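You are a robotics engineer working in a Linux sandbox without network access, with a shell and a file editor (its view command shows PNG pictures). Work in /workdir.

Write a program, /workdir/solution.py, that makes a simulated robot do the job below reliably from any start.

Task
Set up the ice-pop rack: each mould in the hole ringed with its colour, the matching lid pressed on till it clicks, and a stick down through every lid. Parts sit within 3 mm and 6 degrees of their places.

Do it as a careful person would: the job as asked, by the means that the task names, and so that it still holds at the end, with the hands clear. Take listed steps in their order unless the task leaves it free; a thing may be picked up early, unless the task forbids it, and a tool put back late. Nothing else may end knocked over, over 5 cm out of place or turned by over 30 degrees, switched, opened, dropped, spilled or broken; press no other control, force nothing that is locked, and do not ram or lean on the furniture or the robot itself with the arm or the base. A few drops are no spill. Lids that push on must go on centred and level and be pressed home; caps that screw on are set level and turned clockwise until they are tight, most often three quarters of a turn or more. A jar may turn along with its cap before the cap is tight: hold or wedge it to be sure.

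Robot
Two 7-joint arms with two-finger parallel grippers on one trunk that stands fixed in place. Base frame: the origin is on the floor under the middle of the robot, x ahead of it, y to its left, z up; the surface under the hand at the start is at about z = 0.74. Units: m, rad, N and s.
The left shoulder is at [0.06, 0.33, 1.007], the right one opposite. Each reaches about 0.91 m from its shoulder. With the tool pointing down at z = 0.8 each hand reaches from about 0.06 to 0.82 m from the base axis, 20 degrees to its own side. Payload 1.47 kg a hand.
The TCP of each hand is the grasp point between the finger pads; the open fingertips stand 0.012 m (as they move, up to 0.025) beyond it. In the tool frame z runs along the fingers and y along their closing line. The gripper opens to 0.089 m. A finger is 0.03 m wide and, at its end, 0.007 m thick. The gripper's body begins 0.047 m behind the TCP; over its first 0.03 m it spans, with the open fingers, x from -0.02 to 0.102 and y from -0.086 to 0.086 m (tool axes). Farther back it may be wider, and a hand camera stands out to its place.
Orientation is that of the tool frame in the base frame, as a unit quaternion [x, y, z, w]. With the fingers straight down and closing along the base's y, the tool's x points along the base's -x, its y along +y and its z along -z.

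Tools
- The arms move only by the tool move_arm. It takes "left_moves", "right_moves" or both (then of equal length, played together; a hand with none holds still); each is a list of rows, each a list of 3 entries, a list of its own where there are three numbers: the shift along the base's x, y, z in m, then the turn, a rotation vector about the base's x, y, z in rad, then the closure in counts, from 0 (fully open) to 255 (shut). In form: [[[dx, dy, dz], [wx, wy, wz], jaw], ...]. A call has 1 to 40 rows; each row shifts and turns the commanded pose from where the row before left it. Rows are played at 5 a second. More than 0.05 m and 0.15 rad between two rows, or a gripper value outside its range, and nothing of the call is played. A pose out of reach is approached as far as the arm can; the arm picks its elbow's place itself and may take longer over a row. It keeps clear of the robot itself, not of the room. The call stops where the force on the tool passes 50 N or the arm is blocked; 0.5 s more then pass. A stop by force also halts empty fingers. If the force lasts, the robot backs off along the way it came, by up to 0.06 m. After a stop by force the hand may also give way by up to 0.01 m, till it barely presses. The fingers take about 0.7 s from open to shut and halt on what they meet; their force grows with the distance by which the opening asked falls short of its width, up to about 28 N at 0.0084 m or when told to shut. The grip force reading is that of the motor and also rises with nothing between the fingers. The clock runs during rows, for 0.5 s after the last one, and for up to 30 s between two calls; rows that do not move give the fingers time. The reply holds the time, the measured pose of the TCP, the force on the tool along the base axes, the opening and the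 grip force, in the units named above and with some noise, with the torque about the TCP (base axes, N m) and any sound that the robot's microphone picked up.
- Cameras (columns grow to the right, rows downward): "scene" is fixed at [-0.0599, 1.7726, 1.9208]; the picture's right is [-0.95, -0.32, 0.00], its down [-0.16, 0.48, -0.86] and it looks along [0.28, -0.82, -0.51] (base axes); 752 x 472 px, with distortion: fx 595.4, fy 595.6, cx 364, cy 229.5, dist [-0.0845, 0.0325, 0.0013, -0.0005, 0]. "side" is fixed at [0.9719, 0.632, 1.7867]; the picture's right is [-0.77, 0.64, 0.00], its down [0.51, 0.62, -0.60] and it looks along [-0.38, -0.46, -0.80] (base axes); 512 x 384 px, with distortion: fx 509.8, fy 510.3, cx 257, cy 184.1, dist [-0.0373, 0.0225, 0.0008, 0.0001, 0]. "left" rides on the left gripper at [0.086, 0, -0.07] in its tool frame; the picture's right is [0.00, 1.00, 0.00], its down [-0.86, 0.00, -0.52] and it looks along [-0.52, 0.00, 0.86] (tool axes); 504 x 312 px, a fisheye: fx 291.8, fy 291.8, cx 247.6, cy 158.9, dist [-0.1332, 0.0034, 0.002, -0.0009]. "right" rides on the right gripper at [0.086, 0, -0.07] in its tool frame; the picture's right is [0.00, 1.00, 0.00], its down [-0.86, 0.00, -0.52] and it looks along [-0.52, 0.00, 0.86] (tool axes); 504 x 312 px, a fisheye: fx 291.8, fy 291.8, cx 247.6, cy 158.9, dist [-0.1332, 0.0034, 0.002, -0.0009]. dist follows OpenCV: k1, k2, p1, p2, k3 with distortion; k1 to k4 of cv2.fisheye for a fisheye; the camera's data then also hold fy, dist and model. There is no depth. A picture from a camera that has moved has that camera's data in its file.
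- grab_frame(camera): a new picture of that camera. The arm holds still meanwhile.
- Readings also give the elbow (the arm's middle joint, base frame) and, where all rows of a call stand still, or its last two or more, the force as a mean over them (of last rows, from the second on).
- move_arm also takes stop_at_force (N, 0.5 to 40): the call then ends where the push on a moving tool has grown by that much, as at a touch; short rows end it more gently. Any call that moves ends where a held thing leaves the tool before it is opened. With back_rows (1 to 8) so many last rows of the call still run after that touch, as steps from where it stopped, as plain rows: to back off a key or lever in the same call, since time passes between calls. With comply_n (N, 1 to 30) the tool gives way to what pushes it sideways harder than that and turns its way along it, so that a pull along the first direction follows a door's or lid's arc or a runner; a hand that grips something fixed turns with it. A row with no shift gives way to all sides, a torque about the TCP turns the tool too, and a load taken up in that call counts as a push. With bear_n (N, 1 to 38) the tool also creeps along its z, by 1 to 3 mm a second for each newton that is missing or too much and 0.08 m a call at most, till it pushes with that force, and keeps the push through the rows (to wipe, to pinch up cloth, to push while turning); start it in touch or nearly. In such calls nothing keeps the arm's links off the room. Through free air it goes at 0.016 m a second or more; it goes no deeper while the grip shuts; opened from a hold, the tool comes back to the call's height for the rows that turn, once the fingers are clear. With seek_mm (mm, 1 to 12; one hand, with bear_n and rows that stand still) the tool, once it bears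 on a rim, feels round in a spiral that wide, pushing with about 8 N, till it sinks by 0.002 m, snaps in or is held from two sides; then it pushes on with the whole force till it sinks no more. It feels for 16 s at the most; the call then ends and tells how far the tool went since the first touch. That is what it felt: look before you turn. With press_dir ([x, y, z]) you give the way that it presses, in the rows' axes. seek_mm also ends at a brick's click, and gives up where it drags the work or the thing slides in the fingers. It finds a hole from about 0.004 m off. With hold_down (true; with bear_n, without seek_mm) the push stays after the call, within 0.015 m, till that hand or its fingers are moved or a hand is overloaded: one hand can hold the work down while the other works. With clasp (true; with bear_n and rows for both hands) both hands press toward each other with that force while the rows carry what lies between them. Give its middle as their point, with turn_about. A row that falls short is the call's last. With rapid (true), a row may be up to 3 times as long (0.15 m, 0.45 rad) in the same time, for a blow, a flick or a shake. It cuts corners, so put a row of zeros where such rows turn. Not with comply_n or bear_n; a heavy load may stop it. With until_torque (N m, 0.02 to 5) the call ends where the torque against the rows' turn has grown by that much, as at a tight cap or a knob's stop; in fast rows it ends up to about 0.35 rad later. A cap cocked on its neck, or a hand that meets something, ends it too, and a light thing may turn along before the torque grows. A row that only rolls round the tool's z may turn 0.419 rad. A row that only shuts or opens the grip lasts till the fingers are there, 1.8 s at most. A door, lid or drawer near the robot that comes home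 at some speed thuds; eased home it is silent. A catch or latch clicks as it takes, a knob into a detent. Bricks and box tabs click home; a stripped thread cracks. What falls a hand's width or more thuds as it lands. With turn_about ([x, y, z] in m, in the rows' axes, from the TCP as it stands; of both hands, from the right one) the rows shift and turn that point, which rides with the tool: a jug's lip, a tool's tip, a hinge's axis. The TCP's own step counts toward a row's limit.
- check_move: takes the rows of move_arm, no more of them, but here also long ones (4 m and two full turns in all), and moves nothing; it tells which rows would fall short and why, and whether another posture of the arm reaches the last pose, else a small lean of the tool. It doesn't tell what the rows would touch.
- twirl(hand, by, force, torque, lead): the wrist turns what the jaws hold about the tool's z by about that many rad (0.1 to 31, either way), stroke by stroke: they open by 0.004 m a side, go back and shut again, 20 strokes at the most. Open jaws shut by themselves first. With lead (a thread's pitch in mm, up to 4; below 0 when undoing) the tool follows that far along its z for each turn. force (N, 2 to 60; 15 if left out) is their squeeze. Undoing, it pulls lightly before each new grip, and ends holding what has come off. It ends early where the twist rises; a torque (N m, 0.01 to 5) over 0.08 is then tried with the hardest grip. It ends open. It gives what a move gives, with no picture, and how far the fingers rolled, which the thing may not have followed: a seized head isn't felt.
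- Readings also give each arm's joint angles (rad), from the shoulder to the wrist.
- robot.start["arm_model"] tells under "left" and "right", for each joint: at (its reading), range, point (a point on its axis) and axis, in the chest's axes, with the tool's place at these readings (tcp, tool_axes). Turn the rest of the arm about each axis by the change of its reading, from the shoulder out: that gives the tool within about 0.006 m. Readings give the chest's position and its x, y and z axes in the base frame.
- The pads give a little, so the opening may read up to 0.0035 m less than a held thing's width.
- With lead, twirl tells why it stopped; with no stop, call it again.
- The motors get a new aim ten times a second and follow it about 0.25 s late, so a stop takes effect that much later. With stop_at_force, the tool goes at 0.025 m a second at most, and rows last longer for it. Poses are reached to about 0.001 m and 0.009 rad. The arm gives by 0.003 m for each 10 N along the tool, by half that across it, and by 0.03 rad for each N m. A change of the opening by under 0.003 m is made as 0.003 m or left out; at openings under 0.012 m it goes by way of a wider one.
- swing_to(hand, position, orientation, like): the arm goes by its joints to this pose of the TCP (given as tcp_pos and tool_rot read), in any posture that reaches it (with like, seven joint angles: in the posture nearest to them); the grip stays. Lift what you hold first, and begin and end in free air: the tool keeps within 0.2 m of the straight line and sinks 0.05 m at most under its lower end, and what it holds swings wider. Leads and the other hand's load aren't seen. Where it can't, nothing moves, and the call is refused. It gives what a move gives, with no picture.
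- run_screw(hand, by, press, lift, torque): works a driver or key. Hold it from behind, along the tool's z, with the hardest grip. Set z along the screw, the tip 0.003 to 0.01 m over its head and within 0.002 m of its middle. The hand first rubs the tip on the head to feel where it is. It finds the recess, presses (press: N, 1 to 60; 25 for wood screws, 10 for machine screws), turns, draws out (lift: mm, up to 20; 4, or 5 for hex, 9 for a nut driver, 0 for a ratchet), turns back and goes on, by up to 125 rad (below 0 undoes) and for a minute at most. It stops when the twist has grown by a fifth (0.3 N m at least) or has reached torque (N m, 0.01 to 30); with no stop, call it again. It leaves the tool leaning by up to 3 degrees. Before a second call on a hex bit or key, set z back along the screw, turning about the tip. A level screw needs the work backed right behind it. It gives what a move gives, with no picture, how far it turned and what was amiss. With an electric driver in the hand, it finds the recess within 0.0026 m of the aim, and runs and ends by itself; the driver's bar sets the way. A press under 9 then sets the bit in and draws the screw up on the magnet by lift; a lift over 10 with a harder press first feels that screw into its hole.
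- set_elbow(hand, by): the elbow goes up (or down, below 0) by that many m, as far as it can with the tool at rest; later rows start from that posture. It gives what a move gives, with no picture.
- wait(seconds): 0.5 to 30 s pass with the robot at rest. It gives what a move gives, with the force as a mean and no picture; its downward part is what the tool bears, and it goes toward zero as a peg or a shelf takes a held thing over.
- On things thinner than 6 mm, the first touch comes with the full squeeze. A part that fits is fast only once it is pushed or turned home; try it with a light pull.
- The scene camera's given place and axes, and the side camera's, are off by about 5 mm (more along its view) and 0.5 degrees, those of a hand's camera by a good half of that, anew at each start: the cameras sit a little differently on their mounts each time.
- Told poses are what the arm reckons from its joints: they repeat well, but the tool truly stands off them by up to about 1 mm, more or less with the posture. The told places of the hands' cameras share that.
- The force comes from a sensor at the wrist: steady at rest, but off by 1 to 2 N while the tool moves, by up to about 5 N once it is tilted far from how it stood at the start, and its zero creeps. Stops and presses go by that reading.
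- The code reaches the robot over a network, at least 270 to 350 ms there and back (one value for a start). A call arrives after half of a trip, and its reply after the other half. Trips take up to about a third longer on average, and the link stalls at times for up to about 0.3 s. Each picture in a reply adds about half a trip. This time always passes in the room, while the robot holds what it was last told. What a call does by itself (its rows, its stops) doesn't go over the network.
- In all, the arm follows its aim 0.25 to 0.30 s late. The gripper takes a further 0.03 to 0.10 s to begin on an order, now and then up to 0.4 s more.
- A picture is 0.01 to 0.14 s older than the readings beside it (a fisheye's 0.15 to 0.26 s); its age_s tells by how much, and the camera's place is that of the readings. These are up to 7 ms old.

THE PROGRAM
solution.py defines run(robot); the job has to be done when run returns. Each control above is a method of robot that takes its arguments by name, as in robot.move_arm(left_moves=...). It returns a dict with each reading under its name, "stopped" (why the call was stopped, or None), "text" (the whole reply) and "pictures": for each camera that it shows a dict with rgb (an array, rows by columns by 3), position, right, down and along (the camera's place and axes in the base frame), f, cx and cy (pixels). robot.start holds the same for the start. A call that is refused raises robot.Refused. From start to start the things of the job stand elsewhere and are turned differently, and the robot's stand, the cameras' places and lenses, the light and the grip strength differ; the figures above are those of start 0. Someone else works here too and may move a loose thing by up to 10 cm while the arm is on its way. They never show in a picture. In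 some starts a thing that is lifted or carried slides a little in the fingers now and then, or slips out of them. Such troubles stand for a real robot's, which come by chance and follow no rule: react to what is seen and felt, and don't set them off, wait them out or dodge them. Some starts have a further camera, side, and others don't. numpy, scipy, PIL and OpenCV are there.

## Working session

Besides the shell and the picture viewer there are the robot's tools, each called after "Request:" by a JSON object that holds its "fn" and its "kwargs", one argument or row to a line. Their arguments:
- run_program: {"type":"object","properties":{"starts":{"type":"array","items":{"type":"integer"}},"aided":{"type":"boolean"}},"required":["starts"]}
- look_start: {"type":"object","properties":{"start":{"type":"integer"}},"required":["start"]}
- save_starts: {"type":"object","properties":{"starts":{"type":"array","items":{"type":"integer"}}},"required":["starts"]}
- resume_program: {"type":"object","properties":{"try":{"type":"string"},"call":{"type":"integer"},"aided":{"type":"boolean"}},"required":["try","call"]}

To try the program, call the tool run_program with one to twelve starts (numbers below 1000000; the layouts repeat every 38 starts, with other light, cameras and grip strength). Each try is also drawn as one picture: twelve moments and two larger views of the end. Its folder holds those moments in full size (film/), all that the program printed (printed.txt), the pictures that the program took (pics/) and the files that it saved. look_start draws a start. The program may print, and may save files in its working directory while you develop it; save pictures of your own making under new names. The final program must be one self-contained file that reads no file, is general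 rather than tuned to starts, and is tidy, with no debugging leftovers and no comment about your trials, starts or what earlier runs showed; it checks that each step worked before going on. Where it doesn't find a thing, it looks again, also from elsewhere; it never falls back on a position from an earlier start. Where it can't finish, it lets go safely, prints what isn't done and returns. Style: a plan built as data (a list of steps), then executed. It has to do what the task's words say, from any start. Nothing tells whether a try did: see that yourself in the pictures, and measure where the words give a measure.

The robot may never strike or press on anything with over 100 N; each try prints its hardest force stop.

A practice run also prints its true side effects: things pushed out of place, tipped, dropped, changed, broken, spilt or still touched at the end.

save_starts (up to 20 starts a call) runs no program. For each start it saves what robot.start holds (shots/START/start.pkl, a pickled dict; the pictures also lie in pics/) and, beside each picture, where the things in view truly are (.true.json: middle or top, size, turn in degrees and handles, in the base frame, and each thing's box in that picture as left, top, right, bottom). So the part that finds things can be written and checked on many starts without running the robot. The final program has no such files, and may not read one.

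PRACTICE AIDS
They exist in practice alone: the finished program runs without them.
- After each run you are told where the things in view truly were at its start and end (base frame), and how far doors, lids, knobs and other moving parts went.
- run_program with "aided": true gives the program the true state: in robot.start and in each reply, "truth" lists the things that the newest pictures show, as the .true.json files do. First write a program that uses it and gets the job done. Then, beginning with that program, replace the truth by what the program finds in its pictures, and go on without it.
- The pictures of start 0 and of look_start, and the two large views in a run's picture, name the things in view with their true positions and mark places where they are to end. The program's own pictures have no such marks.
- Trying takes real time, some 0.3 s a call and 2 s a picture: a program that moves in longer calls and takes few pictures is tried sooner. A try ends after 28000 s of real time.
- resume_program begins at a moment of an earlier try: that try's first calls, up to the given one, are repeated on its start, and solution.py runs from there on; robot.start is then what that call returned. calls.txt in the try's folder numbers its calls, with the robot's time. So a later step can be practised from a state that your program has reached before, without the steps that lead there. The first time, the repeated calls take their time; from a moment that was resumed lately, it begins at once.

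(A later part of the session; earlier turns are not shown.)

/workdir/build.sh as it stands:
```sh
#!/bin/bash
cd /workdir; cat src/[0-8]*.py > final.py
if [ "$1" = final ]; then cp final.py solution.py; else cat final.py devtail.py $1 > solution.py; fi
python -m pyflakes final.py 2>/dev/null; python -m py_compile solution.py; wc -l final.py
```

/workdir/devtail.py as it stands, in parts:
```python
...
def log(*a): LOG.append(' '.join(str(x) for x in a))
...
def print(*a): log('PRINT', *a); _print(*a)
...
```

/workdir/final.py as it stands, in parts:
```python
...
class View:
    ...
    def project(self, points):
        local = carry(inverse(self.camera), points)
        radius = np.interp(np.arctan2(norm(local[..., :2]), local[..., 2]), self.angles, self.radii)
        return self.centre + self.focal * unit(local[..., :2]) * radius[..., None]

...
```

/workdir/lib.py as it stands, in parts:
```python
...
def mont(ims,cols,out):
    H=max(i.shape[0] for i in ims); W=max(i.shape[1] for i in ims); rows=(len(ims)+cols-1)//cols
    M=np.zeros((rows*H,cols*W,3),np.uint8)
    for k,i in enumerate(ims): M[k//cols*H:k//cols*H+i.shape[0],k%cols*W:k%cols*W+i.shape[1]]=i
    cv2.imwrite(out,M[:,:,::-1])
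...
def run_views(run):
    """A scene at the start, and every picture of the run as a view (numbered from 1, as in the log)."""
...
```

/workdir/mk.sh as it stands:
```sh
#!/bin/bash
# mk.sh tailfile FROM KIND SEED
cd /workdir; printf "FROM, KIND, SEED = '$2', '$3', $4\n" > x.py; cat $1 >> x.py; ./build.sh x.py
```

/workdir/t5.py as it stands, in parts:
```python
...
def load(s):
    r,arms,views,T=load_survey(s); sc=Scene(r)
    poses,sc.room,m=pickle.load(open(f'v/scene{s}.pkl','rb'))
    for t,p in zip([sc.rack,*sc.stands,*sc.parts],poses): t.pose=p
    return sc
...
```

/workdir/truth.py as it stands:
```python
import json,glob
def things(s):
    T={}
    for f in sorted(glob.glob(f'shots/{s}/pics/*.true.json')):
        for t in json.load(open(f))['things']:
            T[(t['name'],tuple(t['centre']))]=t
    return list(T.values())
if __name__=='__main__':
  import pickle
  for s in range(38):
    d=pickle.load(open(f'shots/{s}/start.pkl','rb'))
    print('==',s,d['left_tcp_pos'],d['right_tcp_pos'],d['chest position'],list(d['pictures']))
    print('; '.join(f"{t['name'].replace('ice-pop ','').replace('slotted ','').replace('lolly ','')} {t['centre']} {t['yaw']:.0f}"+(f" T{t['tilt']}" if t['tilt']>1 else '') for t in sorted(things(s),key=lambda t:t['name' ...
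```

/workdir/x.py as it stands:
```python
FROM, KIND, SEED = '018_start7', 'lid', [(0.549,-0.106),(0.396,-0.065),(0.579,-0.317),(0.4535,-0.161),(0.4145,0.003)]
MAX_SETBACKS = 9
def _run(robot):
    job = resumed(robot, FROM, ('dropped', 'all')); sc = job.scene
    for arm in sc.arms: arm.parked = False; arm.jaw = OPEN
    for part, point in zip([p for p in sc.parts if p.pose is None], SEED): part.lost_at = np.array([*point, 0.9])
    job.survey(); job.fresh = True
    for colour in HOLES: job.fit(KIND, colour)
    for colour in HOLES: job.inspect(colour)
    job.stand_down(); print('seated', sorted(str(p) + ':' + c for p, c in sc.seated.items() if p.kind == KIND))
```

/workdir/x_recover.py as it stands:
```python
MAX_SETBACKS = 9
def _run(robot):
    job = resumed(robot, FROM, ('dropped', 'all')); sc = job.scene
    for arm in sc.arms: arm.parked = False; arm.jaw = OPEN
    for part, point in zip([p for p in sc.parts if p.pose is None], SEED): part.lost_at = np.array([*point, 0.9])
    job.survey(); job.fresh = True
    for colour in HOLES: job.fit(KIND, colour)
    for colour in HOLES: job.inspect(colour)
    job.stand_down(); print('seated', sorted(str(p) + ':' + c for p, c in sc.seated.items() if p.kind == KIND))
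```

```bash
cd /workdir; cat > ev.sh <<'EOF'
#!/bin/bash
grep -n -E "^(HUNT|!!|SETDOWN|SURVEY|Traceback|PICK|DRAG|cpu)|polish|REFUSED|STOP.*(limit|blocked|left the)" runs/$1/log.txt | cut -c1-${W:-160} | head -${N:-70}
EOF
chmod +x ev.sh; ./ev.sh 028_start7
```

```text
2:SURVEY
27:HUNT green lid
35:    polish green lid 0.83 [ 648.3 -104.2  750.1] yaw -152.6 lean 0.1 | err [-0.7 -0.2  1.1] yaw 0.4 truetilt 0
36:HUNT red lid
44:    polish red lid 0.73 [419.9 -43.7 823.6] yaw -16.7 lean 33.3 | err [-0.1  0.3  0.6] yaw -0.7 truetilt 34
45:HUNT orange lid
53:    polish orange lid 0.77 [ 627.4 -359.2  750.4] yaw 127.4 lean 179.8 
54:HUNT white lid
62:    polish white lid 0.47 [ 435.3 -157.1  822.1] yaw -99.4 lean 92.4 
71:    polish white lid 0.43 [ 436.  -120.7  813.4] yaw -7.8 lean 138.1 
80:    polish white lid 0.50 [ 431.6 -182.9  822. ] yaw -15.7 lean 114.7 
89:    polish white lid 0.46 [ 426.8 -113.9  809. ] yaw -145.8 lean 0.1 
90:HUNT purple lid
99:    polish purple lid 0.72 [425.1  63.5 751.8] yaw 1.5 lean 175.7 
104:SURVEYED missing [] seated 6 cpu 206
105:PICK green lid [ 648.3 -104.2  750.1] yaw -152.6 lean 0.1 by left lean -9>-9 w 0.0535 cost 0.9 to green
135:PICK yellow lid [ 817.6 -435.5  751.1] yaw 123.2 lean 0.1 by right lean -18>-18 w 0.0535 cost 0.5 to table @0
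148:SETDOWN yellow lid
158:PICK yellow lid [440.  270.  749.5] yaw -165.0 lean 0.0 by left lean +0>+0 w 0.0535 cost 0.8 to yellow
188:PICK red lid [419.9 -43.7 823.6] yaw -16.7 lean 33.3 by left lean -49>+9 w 0.0535 cost 20.3 to table @90
200:SETDOWN red lid
211:PICK red lid [440.  270.  766.5] yaw -170.0 lean 90.0 by left lean +36>-54 w 0.0535 cost 6.0 to red
246:PICK orange lid [ 627.4 -359.2  750.4] yaw 127.4 lean 179.8 by right lean +36>-54 w 0.0535 cost 6.1 to table @90
253:!! SETBACK the white lid is not where it was
256:SURVEY
281:HUNT white lid
291:    polish white lid 0.46 [ 519.5 -139.5  826.3] yaw -14.2 lean 89.9 
300:    polish white lid 0.50 [ 433.8 -155.3  821.3] yaw 26.9 lean 98.6 
309:    polish white lid 0.51 [ 427.4 -192.7  810.5] yaw -69.5 lean 115.3 
318:    polish white lid 0.54 [ 447.5 -132.8  827.1] yaw 172.1 lean 114.8 
323:SURVEYED missing [] seated 9 cpu 394
324:PICK orange lid [ 627.9 -359.9  751.2] yaw 127.8 lean 179.7 by right lean +36>-54 w 0.0535 cost 6.1 to table @90
336:SETDOWN orange lid
347:PICK orange lid [440.  270.  766.5] yaw -90.0 lean 90.0 by left lean +36>-54 w 0.0535 cost 5.3 to orange
375:PICK white lid [ 447.5 -132.8  827.1] yaw 172.1 lean 114.8 by right lean -20>-45 w 0.0535 cost 193.7 to table @90
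387:!! SETBACK the fingers did not close on the white lid
390:SURVEY
416:HUNT white lid
426:    polish white lid 0.46 [ 425.9 -186.8  811.3] yaw 149.7 lean 64.4 
435:    polish white lid 0.49 [ 430.4 -182.8  804.7] yaw 159.6 lean 102.0 
444:    polish white lid 0.50 [ 411.7 -179.6  815.3] yaw -0.3 lean 129.3 
453:    polish white lid 0.47 [ 430.  -153.9  822.1] yaw 48.8 lean 103.2 
458:SURVEYED missing [] seated 10 cpu 568
459:PICK white lid [ 411.7 -179.6  815.3] yaw -0.3 lean 129.3 by right lean +3>-36 w 0.0535 cost 17.7 to table @90
469:!! SETBACK the fingers did not close on the white lid
472:SURVEY
496:HUNT white lid
506:    polish white lid 0.50 [ 428.3 -186.4  803. ] yaw -21.0 lean 66.6 
515:    polish white lid 0.44 [ 444.2 -132.2  826.1] yaw -68.2 lean 53.9 
524:    polish white lid 0.52 [ 450.9 -158.4  806.3] yaw -131.6 lean 117.1 
533:    polish white lid 0.53 [ 433.8 -185.   811.4] yaw 145.0 lean 111.0 
539:SURVEYED missing [] seated 10 cpu 738
540:PICK white lid [ 433.8 -185.   811.4] yaw 145.0 lean 111.0 by right lean -6>-27 w 0.0535 cost 9.4 to table @90
550:!! SETBACK the fingers did not close on the white lid
553:SURVEY
586:SURVEYED missing [] seated 10 cpu 744
587:PICK white lid [ 428.2 -185.2  811.2] yaw 151.8 lean 111.1 by left lean +6>+27 w 0.0535 cost 8.5 to table @90
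596:!! SETBACK the fingers met something on their way to the white lid
599:SURVEY
625:HUNT white lid
633:    polish white lid 0.51 [ 453.  -196.9  801.1] yaw -24.4 lean 53.2 
642:    polish white lid 0.40 [ 426.3 -131.7  809.4] yaw -139.0 lean 179.9 
651:    polish white lid 0.45 [ 480.8 -202.6  804.9] yaw -109.8 lean 126.2 
660:    polish white lid 0.62 [ 444.3 -190.7  783. ] yaw 4.5 lean 61.4 
666:SURVEYED missing [] seated 10 cpu 912
667:PICK white lid [ 444.3 -190.7  783. ] yaw 4.5 lean 61.4 by right lean -29>-0 w 0.0535 cost 292.4 to table @90
675:  #461 t2335.3 move r n3  p[ 450.7 -204.   824. ] F[-1.7, -1.0, 1.7] w65.6 q7 -119 el1.30 STOP stopped in row 1 (right hand): the held thing left the tool; 
678:!! SETBACK the white lid lies otherwise than it seemed
681:SURVEY
710:SURVEYED missing [] seated 10 cpu 918
```

```bash
cd /workdir; sed -n '54,62p;710,730p' runs/028_start7/log.txt | cut -c1-170; cat > t27.py <<'EOF'
from lib import *
sc,first,views=run_views('028_start7')
ims=[]
for n in map(int,sys.argv[1:]):
    v=views[n]; p=v.project(np.array([0.45,-0.14,0.81])).astype(int); x0=np.clip(p[0]-110,0,504-220); y0=np.clip(p[1]-100,0,312-200)
    ims.append(cv2.resize(v.rgb[y0:y0+200,x0:x0+220],None,fx=2.2,fy=2.2,interpolation=cv2.INTER_CUBIC))
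    print(n,[ (t['name'],t['centre'],t['tilt']) for t in v.truth if 'white' in t['name']])
mont(ims,3,'v/a.png')
EOF
python t27.py 18 19 20
```

```text
HUNT white lid
  #40 t749.4 move r n10  p[ 454.7 -201.5  925. ] F[-0.6, -0.4, -0.4] w88.8 q7 106 el1.30   ['head pan, tilt: [0.007, 0.949]']
  #41 look right pic18
  #42 t755.2 move r n22  p[ 491.5 -145.1  925.3] F[-0.6, -0.2, -0.5] w88.8 q7 -0 el1.30   ['head pan, tilt: [0.007, 0.949]']
  #43 look right pic19
  #44 t760.7 move r n21  p[ 425.7 -133.   925.2] F[-0.6, -0.4, -0.7] w88.8 q7 -105 el1.30   ['head pan, tilt: [0.007, 0.949]']
  #45 look right pic20
    search white lid 0.46 [ 427.6 -154.4  826.1] yaw -155.3 lean 89.8 
    polish white lid 0.47 [ 435.3 -157.1  822.1] yaw -99.4 lean 92.4 
SURVEYED missing [] seated 10 cpu 918
PICK purple lid [425.4  64.  750.7] yaw 1.7 lean 175.8 by right lean +32>-54 w 0.0535 cost 5.7 to table @90
  #482 t2393.8 move l n18  p[ 379.2  520.8 1049.9] F[-0.7, -1.1, 0.0] w88.8 q7 -67 el1.27   ['head pan, tilt: [0.007, 0.949]']
  #483 t2395.1 set_ l n0 {'by': 0.03737845099824665} p[ 379.7  520.8 1050.3] F[-1.0, -1.1, 0.4] w88.8 q7 -73 el1.29   ['head pan, tilt: [0.007, 0.949]']
  #484 t2404.1 move r n39  p[423.7  64.5 923.5] F[-1.2, 0.0, -0.5] w67.5 q7 -40 el1.23   ['head pan, tilt: [0.007, 0.949]']
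  #485 t2405.5 move r n3  p[425.3  67.1 925.3] F[-0.8, 0.1, -0.4] w67.5 q7 -40 el1.22   ['head pan, tilt: [0.007, 0.949]']
  #486 t2407.4 move r n5  p[424.4  66.7 849.4] F[-0.8, -0.1, -0.5] w67.5 q7 -36 el1.21   ['head pan, tilt: [0.007, 0.949]']
  #487 look right pic165
    refine purple lid 0.49 (e 0.59) [425.5  63.8 750.9] yaw 1.0 lean 175.9 moved [ 0.  -0.2  0.2] 
  #488 t2409.6 move r n4  p[425.6  66.1 804.4] F[-0.7, 0.3, -0.5] w67.5 q7 -34 el1.19   ['head pan, tilt: [0.007, 0.949]']
  #489 look right pic166
    refine purple lid 0.48 (e 0.57) [424.9  66.  750.3] yaw -24.0 lean 175.8 moved [-0.6  2.1 -0.6] 
  #490 t2412.4 move r n7 {'stop_at_force': 4.0} p[425.7  69.2 774.4] F[-1.1, 0.1, -0.4] w67.5 q7 -21 el1.14   ['head pan, tilt: [0.007, 0.949]']
  #491 t2414.1 move r n3  p[425.5  69.3 774.4] F[-1.1, 0.1, -0.3] w54.0 q7 -21 el1.14   ['head pan, tilt: [0.007, 0.949]']
  #492 t2415.7 move r n4  p[425.7  69.1 806.2] F[-1.0, -0.1, -0.6] w54.0 q7 -21 el1.16   ['head pan, tilt: [0.007, 0.949]']
SETDOWN purple lid
  #493 t2420.9 move r n21  p[582.7 109.2 924.6] F[-0.5, -0.8, -0.9] w54.0 q7 -101 el1.14   ['head pan, tilt: [0.007, 0.949]']
  #494 t2423.1 move r n7  p[581.2 109.5 803.9] F[-0.6, -0.5, -0.8] w54.0 q7 -109 el1.09   ['head pan, tilt: [0.007, 0.949]']
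  #495 look right pic167
    load purple lid slid 4.1 [569.9 130.1 797.5] yaw 27.9 lean 93.9 
  #496 t2425.4 move r n3  p[582.9 109.8 803.5] F[-0.9, -0.6, -0.6] w54.0 q7 -104 el1.05   ['head pan, tilt: [0.007, 0.949]']
18 [('white ice-pop mould', [0.455, -0.161, 0.787], 0)]
19 [('white ice-pop mould', [0.455, -0.161, 0.787], 0)]
20 [('white ice-pop mould', [0.455, -0.161, 0.787], 0)]
```

View /workdir/v/a.png

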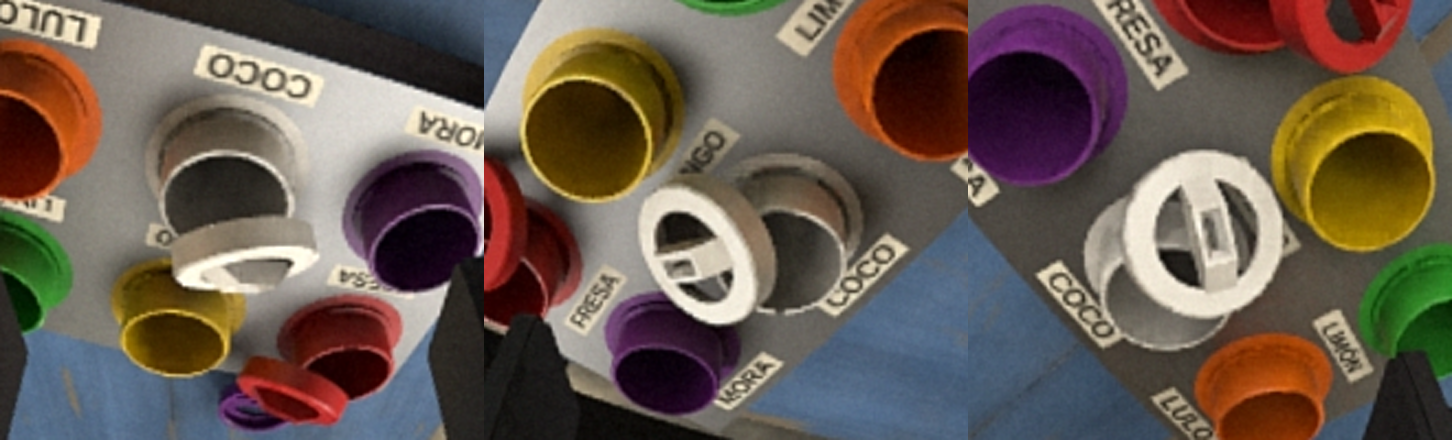

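```bash
cd /workdir; python - <<'EOF'
import pickle
S=pickle.load(open('/workdir/runs/019_start7/states.pkl','rb'))[('dropped','all')]
print([i for i,p in enumerate(S['poses']) if p is None], S['seated'])
EOF
grep -B1 -A3 -E "FORCED DROP|^PICK" runs/019_start7/log.txt | grep -E "PICK|FORCED|SETBACK" | cut -c1-100; ./mk.sh x_recover.py 019_start7 mould "[(0.552,-0.103),(0.474,-0.084),(0.470,-0.151),(0.53,-0.178),(0.473,-0.228),(0.5,-0.03)]"
```

```text
[9, 10, 11, 12, 13, 14] []
PICK green mould [ 677.9 -241.4  777.5] yaw -31.7 lean 0.1 by right lean -0>+0 w 0.0466 cost 0.6 to 
FORCED DROP at row 7 of 12
!! SETBACK the green mould slipped out of the fingers
PICK yellow mould [472.2  83.4 779.7] yaw -10.0 lean 0.3 by right lean +0>+0 w 0.0466 cost 0.6 to ye
FORCED DROP at row 9 of 12
!! SETBACK the yellow mould slipped out of the fingers
PICK red mould [ 595.5 -296.3  777.4] yaw 119.6 lean 0.2 by right lean +0>+0 w 0.0466 cost 0.6 to re
FORCED DROP at row 6 of 14
!! SETBACK the red mould slipped out of the fingers
PICK orange mould [773.5  76.5 778.4] yaw -70.3 lean 0.4 by left lean -18>-18 w 0.0466 cost 1.1 to o
FORCED DROP at row 11 of 14
!! SETBACK the orange mould slipped out of the fingers
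PICK white mould [ 512.2 -360.2  778.5] yaw -46.9 lean 0.5 by right lean -0>+0 w 0.0466 cost 0.6 to 
FORCED DROP at row 6 of 13
!! SETBACK the white mould slipped out of the fingers
PICK purple mould [686.2   7.7 778. ] yaw 29.7 lean 0.1 by left lean -9>-9 w 0.0466 cost 0.7 to purp
1861 final.py
```

Request:
{"fn": "resume_program", "kwargs": {
  "try": "019_start7",
  "call": 115,
  "aided": true
}}

```text
start 7: the program ran to its end; ended at 2398 s after 570 calls; force stops 1, the hardest at 55 N; side effects: none; picture: runs/029_start7/film.png
truly, at the start (base frame, m): ice-pop rack middle [0.463, -0.128, 0.77], turned -14.0 degrees; red ice-pop mould middle [0.595, -0.296, 0.777], turned -99.0 degrees; lolly stick middle [0.722, 0.173, 0.807], turned -90.0 degrees; yellow ice-pop mould middle [0.472, 0.083, 0.777], turned -179.0 degrees; lolly stick middle [0.722, 0.139, 0.807], turned -90.0 degrees; green ice-pop mould middle [0.678, -0.241, 0.777], turned -104.0 degrees; lolly stick middle [0.722, 0.105, 0.807], turned -90.0 degrees; purple ice-pop mould middle [0.686, 0.007, 0.777], turned 60.0 degrees; lolly stick middle [0.722, -0.363, 0.807], turned -90.0 degrees; white ice-pop mould middle [0.512, -0.361, 0.777], turned -156.0 degrees; lolly stick middle [0.722, -0.397, 0.807], turned -90.0 degrees; orange ice-pop mould middle [0.774, 0.076, 0.777], turned -107.0 degrees; lolly stick middle [0.722, -0.431, 0.807], turned -90.0 degrees; red slotted lid middle [0.63, 0.122, 0.749], turned 23.0 degrees; yellow slotted lid middle [0.811, -0.434, 0.749], turned -58.0 degrees; green slotted lid middle [0.744, -0.103, 0.749], turned -161.0 degrees
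truly, at the end (base frame, m): ice-pop rack middle [0.463, -0.128, 0.77], turned -14.0 degrees; red ice-pop mould middle [0.396, -0.064, 0.787], turned -16.0 degrees; lolly stick middle [0.722, 0.173, 0.807], turned -90.0 degrees; yellow ice-pop mould middle [0.474, -0.084, 0.787], turned 124.0 degrees; lolly stick middle [0.722, 0.139, 0.807], turned -90.0 degrees; green ice-pop mould middle [0.551, -0.103, 0.787], turned -27.0 degrees; lolly stick middle [0.722, 0.105, 0.807], turned -90.0 degrees; purple ice-pop mould middle [0.377, -0.142, 0.787], turned 28.0 degrees; lolly stick middle [0.722, -0.363, 0.807], turned -90.0 degrees; white ice-pop mould middle [0.283, -0.469, 0.761], turned -82.0 degrees; lolly stick middle [0.722, -0.397, 0.807], turned -90.0 degrees; orange ice-pop mould middle [0.532, -0.181, 0.787], turned -113.0 degrees; lolly stick middle [0.722, -0.431, 0.807], turned -90.0 degrees; red slotted lid middle [0.63, 0.122, 0.749], turned 23.0 degrees; yellow slotted lid middle [0.811, -0.434, 0.749], turned -58.0 degrees; green slotted lid middle [0.744, -0.103, 0.749], turned -161.0 degrees
red mould: the red mould does not go into its place; looking again
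white mould: the right hand met something on its way down; looking again
white mould: the right hand met something on its way down; looking again
white mould: the fingers did not close on the white mould; looking again
white mould: the fingers did not close on the white mould; looking again
white mould: the fingers did not close on the white mould; looking again
seated ['green mould:green', 'orange mould:orange', 'purple mould:purple', 'red mould:red', 'yellow mould:yellow']
```

```bash
cd /workdir; ./ev.sh 029_start7
```

```text
2:SURVEY
31:HUNT green mould
48:    polish green mould 0.80 [ 660.4 -176.3  763.7] yaw 165.1 lean 79.6 | err [-0.6 -0.3  0.7] yaw 81.1 truetilt 80
49:HUNT yellow mould
57:    polish yellow mould 0.66 [472.8 -99.8 819.8] yaw 164.3 lean 69.6 | err [-0.2  0.2  0.8] yaw -13.7 truetilt 69
58:HUNT red mould
74:    polish red mould 0.70 [ 544.1 -260.8  766. ] yaw 2.4 lean 85.4 | err [0.1 0.2 1. ] yaw 11.4 truetilt 85
75:HUNT orange mould
83:    polish orange mould 0.69 [ 522.6 -191.7  820.4] yaw -67.7 lean 45.7 | err [-0.4  0.3  1.4] yaw 23.3 truetilt 45
84:HUNT white mould
92:    polish white mould 0.35 [ 409.9 -178.8  781.9] yaw -118.4 lean 161.4 | err [126.9 290.2  20.9] yaw -36.4 truetilt 84
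101:    polish white mould 0.43 [ 416.  -188.2  789. ] yaw 70.7 lean 123.9 | err [133.  280.8  28. ] yaw -27.3 truetilt 84
118:HUNT purple mould
126:    polish purple mould 0.63 [598.1  28.  777.5] yaw 98.6 lean 0.0 | err [ 0.1 -0.   0.5] yaw 33.6 truetilt 0
127:SURVEYED missing [] seated 0 cpu 213
128:PICK green mould [ 660.4 -176.3  763.7] yaw 165.1 lean 79.6 by right lean +1>+1 w 0.0466 cost 1.6 to table @80
139:SETDOWN green mould
150:PICK green mould [350.  270.  763.2] yaw -40.1 lean 79.6 by right lean -53>+27 w 0.0466 cost 4.4 to green
176:PICK yellow mould [472.8 -99.8 819.8] yaw 164.3 lean 69.6 by left lean -20>-10 w 0.0466 cost 3.7 to table @80
189:SETDOWN yellow mould
200:PICK yellow mould [410.  340.  763.2] yaw -176.7 lean 79.6 by right lean -53>+27 w 0.0466 cost 4.0 to yellow
228:PICK red mould [ 544.1 -260.8  766. ] yaw 2.4 lean 85.4 by right lean +31>-54 w 0.0466 cost 6.1 to red
264:!! SETBACK the red mould does not go into its place
266:SETDOWN red mould
277:  #197 t897.6 move r n3  p[417.3 113.9 811.9] F[-0.7, -0.8, 3.4] w45.9 q7 18 el1.16 STOP stopped in row 2 (right hand): the force on the tool passed its lim
283:SURVEY
316:HUNT red mould
324:    polish red mould 0.81 [410.  110.3 763.9] yaw 42.0 lean 79.6 | err [-0.   0.3  0.9] yaw 14.0 truetilt 80
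325:HUNT white mould
335:    polish white mould 0.33 [ 424.3 -143.3  823.9] yaw 139.7 lean 93.4 | err [141.3 325.7  62.9] yaw 41.7 truetilt 84
344:    polish white mould 0.35 [ 423.2 -152.   823.5] yaw 78.6 lean 79.5 | err [140.2 317.   62.5] yaw -19.4 truetilt 84
353:    polish white mould 0.31 [ 407.7 -176.   784.6] yaw -158.9 lean 157.2 | err [124.7 293.   23.6] yaw -76.9 truetilt 84
362:    polish white mould 0.51 [ 417.6 -193.7  771. ] yaw -95.0 lean 93.0 | err [134.6 275.3  10. ] yaw -13.0 truetilt 84
365:SURVEYED missing [] seated 2 cpu 360
366:PICK red mould [410.  110.3 763.9] yaw 42.0 lean 79.6 by left lean +35>-45 w 0.0466 cost 4.6 to red
392:PICK orange mould [ 522.8 -191.9  820.4] yaw -67.6 lean 45.8 by right lean -28>+18 w 0.0466 cost 1.8 to orange
420:PICK white mould [ 417.6 -193.7  771. ] yaw -95.0 lean 93.0 by right lean -45>+10 w 0.074 cost 324.9 to table @80
427:!! SETBACK the right hand met something on its way down
430:SURVEY
460:HUNT white mould
470:    polish white mould 0.51 [ 407.2 -187.3  763.3] yaw 177.4 lean 80.0 | err [124.2 281.7   2.3] yaw 79.4 truetilt 84
479:    polish white mould 0.33 [ 423.3 -145.5  823.4] yaw -8.1 lean 77.2 | err [140.3 323.5  62.4] yaw 73.9 truetilt 84
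488:    polish white mould 0.35 [ 431.1 -153.3  814.9] yaw 43.5 lean 73.8 | err [148.1 315.7  53.9] yaw -54.5 truetilt 84
497:    polish white mould 0.36 [ 483.8 -201.9  775. ] yaw -115.4 lean 175.0 | err [200.8 267.1  14. ] yaw -33.4 truetilt 84
502:SURVEYED missing [] seated 4 cpu 505
503:PICK white mould [ 407.2 -187.3  763.3] yaw 177.4 lean 80.0 by right lean +31>+10 w 0.074 cost 345.4 to table @80
509:!! SETBACK the right hand met something on its way down
512:SURVEY
543:HUNT white mould
553:    polish white mould 0.37 [ 411.1 -187.4  781.7] yaw 82.0 lean 121.2 | err [128.1 281.6  20.7] yaw -16.0 truetilt 84
562:    polish white mould 0.35 [ 447.1 -133.4  818.6] yaw 42.2 lean 99.3 | err [164.1 335.6  57.6] yaw -55.8 truetilt 84
571:    polish white mould 0.39 [ 446.3 -145.5  811. ] yaw 95.2 lean 116.9 | err [163.3 323.5  50. ] yaw -2.8 truetilt 84
577:SURVEYED missing [] seated 4 cpu 632
578:PICK white mould [ 446.3 -145.5  811. ] yaw 95.2 lean 116.9 by right lean -0>-37 w 0.038 cost 29.8 to table @80
588:!! SETBACK the fingers did not close on the white mould
591:SURVEY
621:HUNT white mould
631:    polish white mould 0.34 [ 425.9 -150.8  815. ] yaw 45.5 lean 77.5 | err [142.9 318.2  54. ] yaw -52.5 truetilt 84
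640:    polish white mould 0.39 [ 412.9 -190.7  783.3] yaw 165.1 lean 156.1 | err [129.9 278.3  22.3] yaw 67.1 truetilt 84
649:    polish white mould 0.37 [ 461.3 -165.9  817.4] yaw -123.8 lean 65.7 | err [178.3 303.1  56.4] yaw -41.8 truetilt 84
663:SURVEYED missing [] seated 4 cpu 766
664:PICK white mould [ 412.9 -190.7  783.3] yaw 165.1 lean 156.1 by right lean -3>-27 w 0.038 cost 8.5 to table @180
674:!! SETBACK the fingers did not close on the white mould
677:SURVEY
708:HUNT white mould
718:    polish white mould 0.29 [ 435.  -154.7  827.3] yaw -74.6 lean 65.1 | err [152.  314.3  66.3] yaw 7.4 truetilt 84
727:    polish white mould 0.42 [ 400.1 -184.6  788.3] yaw -113.3 lean 125.3 | err [117.1 284.4  27.3] yaw -31.3 truetilt 84
736:    polish white mould 0.36 [ 412.4 -180.8  780.5] yaw 48.0 lean 165.2 | err [129.4 288.2  19.5] yaw -50.0 truetilt 84
745:    polish white mould 0.36 [ 465.1 -177.2  810.1] yaw -58.9 lean 97.1 | err [182.1 291.8  49.1] yaw 23.1 truetilt 84
750:SURVEYED missing [] seated 4 cpu 901
```

```bash
cd /workdir; sed -n '84,117p;228,282p' runs/029_start7/log.txt | sed "s/ *\['head pan.*//" | cut -c1-190
```

```text
HUNT white mould
  #58 t495.8 move r n7  p[ 451.1 -194.9  924.9] F[-0.5, -0.2, -0.4] w88.8 q7 -108 el1.30
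  #59 look right pic27
  #60 t501.6 move r n22  p[ 512.2 -218.3  924.9] F[-0.5, -0.4, -0.6] w88.8 q7 1 el1.30
  #61 look right pic28
  #62 t507.2 move r n21  p[ 468.8 -268.1  925.4] F[-0.4, -0.7, -0.4] w88.8 q7 100 el1.30
  #63 look right pic29
    search white mould 0.33 [ 414.2 -185.3  777.2] yaw -118.7 lean 179.8 | err [131.2 283.7  16.2] yaw -36.7 truetilt 84
    polish white mould 0.35 [ 409.9 -178.8  781.9] yaw -118.4 lean 161.4 | err [126.9 290.2  20.9] yaw -36.4 truetilt 84
    search white mould 0.36 [ 455.3 -186.   774.4] yaw -105.4 lean 180.0 | err [172.3 283.   13.4] yaw -23.4 truetilt 84
  #64 t538.2 move r n7  p[ 455.5 -226.2  925. ] F[-0.9, -0.8, -0.6] w88.8 q7 100 el1.30
  #65 look right pic30
  #66 t543.8 move r n21  p[ 492.1 -171.6  925. ] F[-0.7, -0.5, -0.1] w88.8 q7 1 el1.30
  #67 look right pic31
  #68 t549.4 move r n21  p[ 429.7 -155.3  924.9] F[-0.4, -0.5, -0.2] w88.8 q7 -109 el1.30
  #69 look right pic32
    search white mould 0.38 [ 422.9 -186.3  793.6] yaw 95.3 lean 138.3 | err [139.9 282.7  32.6] yaw -2.7 truetilt 84
    polish white mould 0.43 [ 416.  -188.2  789. ] yaw 70.7 lean 123.9 | err [133.  280.8  28. ] yaw -27.3 truetilt 84
    search white mould 0.29 [422.3 -44.9 762.7] yaw 167.6 lean 79.5 | err [139.3 424.1   1.7] yaw 69.6 truetilt 84
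  #70 t582.5 move r n9  p[387.8 -24.  925. ] F[-0.3, -0.9, -0.2] w88.8 q7 -106 el1.30
  #71 look right pic33
  #72 t588.2 move r n22  p[455.5 -20.6 925.3] F[-0.7, -0.6, -0.5] w88.8 q7 3 el1.29
  #73 look right pic34
  #74 t594.0 move r n22  p[434.4 -83.6 925.1] F[-0.7, -0.3, -0.2] w88.8 q7 105 el1.30
  #75 look right pic35
    search white mould 0.42 [ 403.7 -183.   775.4] yaw 96.9 lean 179.7 | err [120.7 286.   14.4] yaw -1.1 truetilt 84
    search white mould 0.21 [513.1 -76.2 775.2] yaw -8.1 lean 179.9 | err [230.1 392.8  14.2] yaw 73.9 truetilt 84
  #76 t627.1 move r n8  p[ 519.6 -116.   924.7] F[-0.5, -0.1, -0.4] w88.8 q7 109 el1.29
  #77 look right pic36
  #78 t632.7 move r n21  p[547.9 -56.8 925.1] F[-0.1, -0.7, -0.2] w88.8 q7 10 el1.26
  #79 look right pic37
  #80 t638.6 move r n22  p[483.8 -49.6 925.2] F[-0.6, -0.7, 0.1] w88.8 q7 -94 el1.28
  #81 look right pic38
    search white mould 0.38 [ 413.6 -175.6  775.3] yaw -73.0 lean 179.8 | err [130.6 293.4  14.3] yaw 9.0 truetilt 84
PICK red mould [ 544.1 -260.8  766. ] yaw 2.4 lean 85.4 by right lean +31>-54 w 0.0466 cost 6.1 to red
  #162 t832.5 move r n3  p[476.6 -81.8 924.8] F[-0.7, -0.4, -0.1] w62.4 q7 -10 el1.24
  #163 t838.0 move r n23  p[ 557.6 -303.2  925. ] F[-0.1, -0.6, -0.4] w62.4 q7 43 el1.26
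  #164 t839.9 move r n5  p[ 555.9 -303.1  851.6] F[-0.2, -0.5, -0.1] w62.4 q7 36 el1.24
  #165 look right pic56
    refine red mould 0.62 (e 0.69) [ 543.7 -260.9  765.7] yaw 3.0 lean 85.4 moved [-0.4 -0.1 -0.3] | err [-0.3  0.1  0.7] yaw 13.0 truetilt 85
  #166 t842.1 move r n4  p[ 557.2 -303.1  806.7] F[-0.4, -0.6, 0.0] w62.4 q7 33 el1.22
  #167 look right pic57
    refine red mould 0.66 (e 0.75) [ 543.5 -260.1  765.6] yaw 2.8 lean 85.3 moved [-0.2  0.8 -0.1] | err [-0.5  0.9  0.6] yaw 12.8 truetilt 85
  #168 t845.0 move r n7 {'stop_at_force': 4.0} p[ 556.9 -301.6  777.1] F[-0.4, -0.7, 0.0] w62.4 q7 30 el1.21
  #169 t846.8 move r n3  p[ 556.6 -301.5  777.2] F[-0.6, -0.7, 0.2] w46.7 q7 29 el1.21
  #170 t849.5 move r n9  p[ 556.9 -302.1  910.3] F[-0.2, -0.7, -0.2] w46.4 q7 41 el1.25
PUT red mould
  #171 t854.5 move r n20  p[388.5 -61.4 966.5] F[-0.7, -0.4, -0.3] w46.4 q7 117 el1.30
  #172 t856.3 move r n5  p[388.5 -61.6 895.2] F[-0.8, -0.5, 0.0] w46.4 q7 132 el1.30
  #173 look right pic58
    track grey rack True e 0.88 moved [-1.  -0.2 -0.7] | err [-1.5 -0.5  0.4] yaw -0.1 truetilt 0
    load red mould slid 10.0 [396.6 -65.3 860. ] yaw 0.7 lean 1.6 | err [-18.4   4.7   0. ] yaw 14.7 truetilt 49
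  #174 t858.7 move r n3  p[387.3 -60.1 885.6] F[-1.0, -0.1, -0.1] w46.4 q7 132 el1.30
  #175 t860.1 move r n3  p[388.1 -60.7 877.5] F[-0.7, -0.5, -0.2] w46.4 q7 133 el1.30
  #176 t861.7 move r n12 {'stop_at_force': 4.0} p[388.7 -60.6 872.5] F[-0.7, -0.5, -0.4] w46.4 q7 134 el1.30 STOP stopped in row 3 (right hand): the force on the tool changed by as much as w
  #177 t863.1 move r n3  p[387.6 -59.9 885.1] F[-0.8, -0.3, -0.2] w46.4 q7 131 el1.30
  #178 look right pic59
    track grey rack True e 0.88 moved [ 0.3  0.5 -0. ] | err [-1.2  0.   0.4] yaw 0.2 truetilt 0
    load red mould slid 0.4 [395.1 -64.1 849.7] yaw 1.3 lean 0.8 | err [-18.9   4.9  -1.3] yaw 14.3 truetilt 51
  #179 t865.7 move r n3  p[387.4 -60.9 877.7] F[-0.6, -0.4, 0.1] w46.4 q7 132 el1.30
  #180 t867.3 move r n12 {'stop_at_force': 4.0} p[388.2 -60.5 871.3] F[-0.8, -0.5, 0.0] w45.9 q7 134 el1.30 STOP stopped in row 4 (right hand): the force on the tool changed by as much as wa
  #181 t868.7 move r n3  p[386.7 -60.9 885.5] F[-0.9, -0.5, -0.5] w45.9 q7 131 el1.30
  #182 look right pic60
    track grey rack True e 0.87 moved [-0.5 -0.4  0.4] | err [-1.8 -0.4  0.8] yaw 0.0 truetilt 0
    load red mould slid 0.4 [393.9 -64.3 850. ] yaw 1.3 lean 0.3 | err [-20.1   4.7  -2. ] yaw 16.3 truetilt 54
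  #183 t871.2 move r n3  p[388.3 -61.4 878.3] F[-0.6, -0.1, -0.2] w45.9 q7 132 el1.30
  #184 t872.7 move r n3  p[387.1 -61.1 878.3] F[-0.6, -0.1, -0.2] w45.9 q7 132 el1.30
  #185 t874.2 move r n3  p[388.6 -60.6 878.6] F[-0.8, 0.1, -0.1] w45.9 q7 132 el1.30
  #186 t875.8 move r n12 {'stop_at_force': 4.0} p[388.2 -60.6 869.1] F[-0.6, -0.2, -0.3] w45.9 q7 134 el1.30 STOP stopped in row 4 (right hand): the force on the tool changed by as much as w
  #187 t877.3 move r n3  p[387.7 -60.3 885.9] F[-0.8, -0.2, -0.1] w45.9 q7 131 el1.30
!! SETBACK the red mould does not go into its place
PRINT red mould: the red mould does not go into its place; looking again
SETDOWN red mould
  #188 t884.6 move r n20  p[411.1 109.  958.1] F[-0.8, -0.5, -0.3] w45.9 q7 17 el1.15
  #189 t886.9 move r n7  p[415.8 112.6 814.4] F[-0.2, -1.4, 9.7] w45.9 q7 16 el1.13
  #190 t888.3 move r n3  p[416.9 114.6 813.5] F[1.7, 0.1, 15.2] w45.9 q7 16 el1.13
  #191 t889.7 move r n3  p[416.2 113.4 811.5] F[3.1, 1.0, 19.8] w45.9 q7 16 el1.13
  #192 look right pic61
    load red mould slid 9.7 [390.1  90.5 803.1] yaw 114.2 lean 84.4 | err [-5.9 -5.5 22.1] yaw 73.2 truetilt 24
  #193 t892.0 move r n3  p[415.9 113.4 812.2] F[1.7, -0.9, 27.5] w45.9 q7 18 el1.16
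  #194 t893.5 move r n3  p[416.3 113.5 812.1] F[1.6, -0.3, 36.2] w45.9 q7 18 el1.16
  #195 t894.9 move r n3  p[416.6 113.9 811.8] F[0.8, 0.4, 45.2] w45.9 q7 18 el1.16
  #196 t896.4 move r n3  p[417.  114.  811.7] F[0.8, 0.8, 49.5] w45.9 q7 18 el1.16
  #197 t897.6 move r n3  p[417.3 113.9 811.9] F[-0.7, -0.8, 3.4] w45.9 q7 18 el1.16 STOP stopped in row 2 (right hand): the force on the tool passed its limit at 55 N (the readings are from 
  #198 t898.8 move r n8 {'stop_at_force': 3.0} p[417.2 113.8 811.9] F[-1.1, -0.7, 2.3] w45.9 q7 18 el1.16 STOP stopped in row 2 (right hand): the force on the tool changed by as much as was 
  #199 t900.3 move r n22 {'stop_at_force': 2.5} p[417.2 113.7 812. ] F[-0.8, -0.3, 0.9] w45.9 q7 18 el1.16 STOP stopped in row 3 (right hand): the force on the tool changed by as much as was
  #200 t902.1 move r n3  p[417.2 113.7 812. ] F[-0.4, -0.2, 0.0] w62.4 q7 18 el1.16
  #201 t904.1 move r n5  p[417.3 114.6 887.1] F[-0.4, -0.3, -0.1] w62.4 q7 17 el1.17
  #202 t905.8 move r n3  p[417.5 114.6 887.1] F[-0.4, -0.3, -0.1] w72.4 q7 17 el1.17
```

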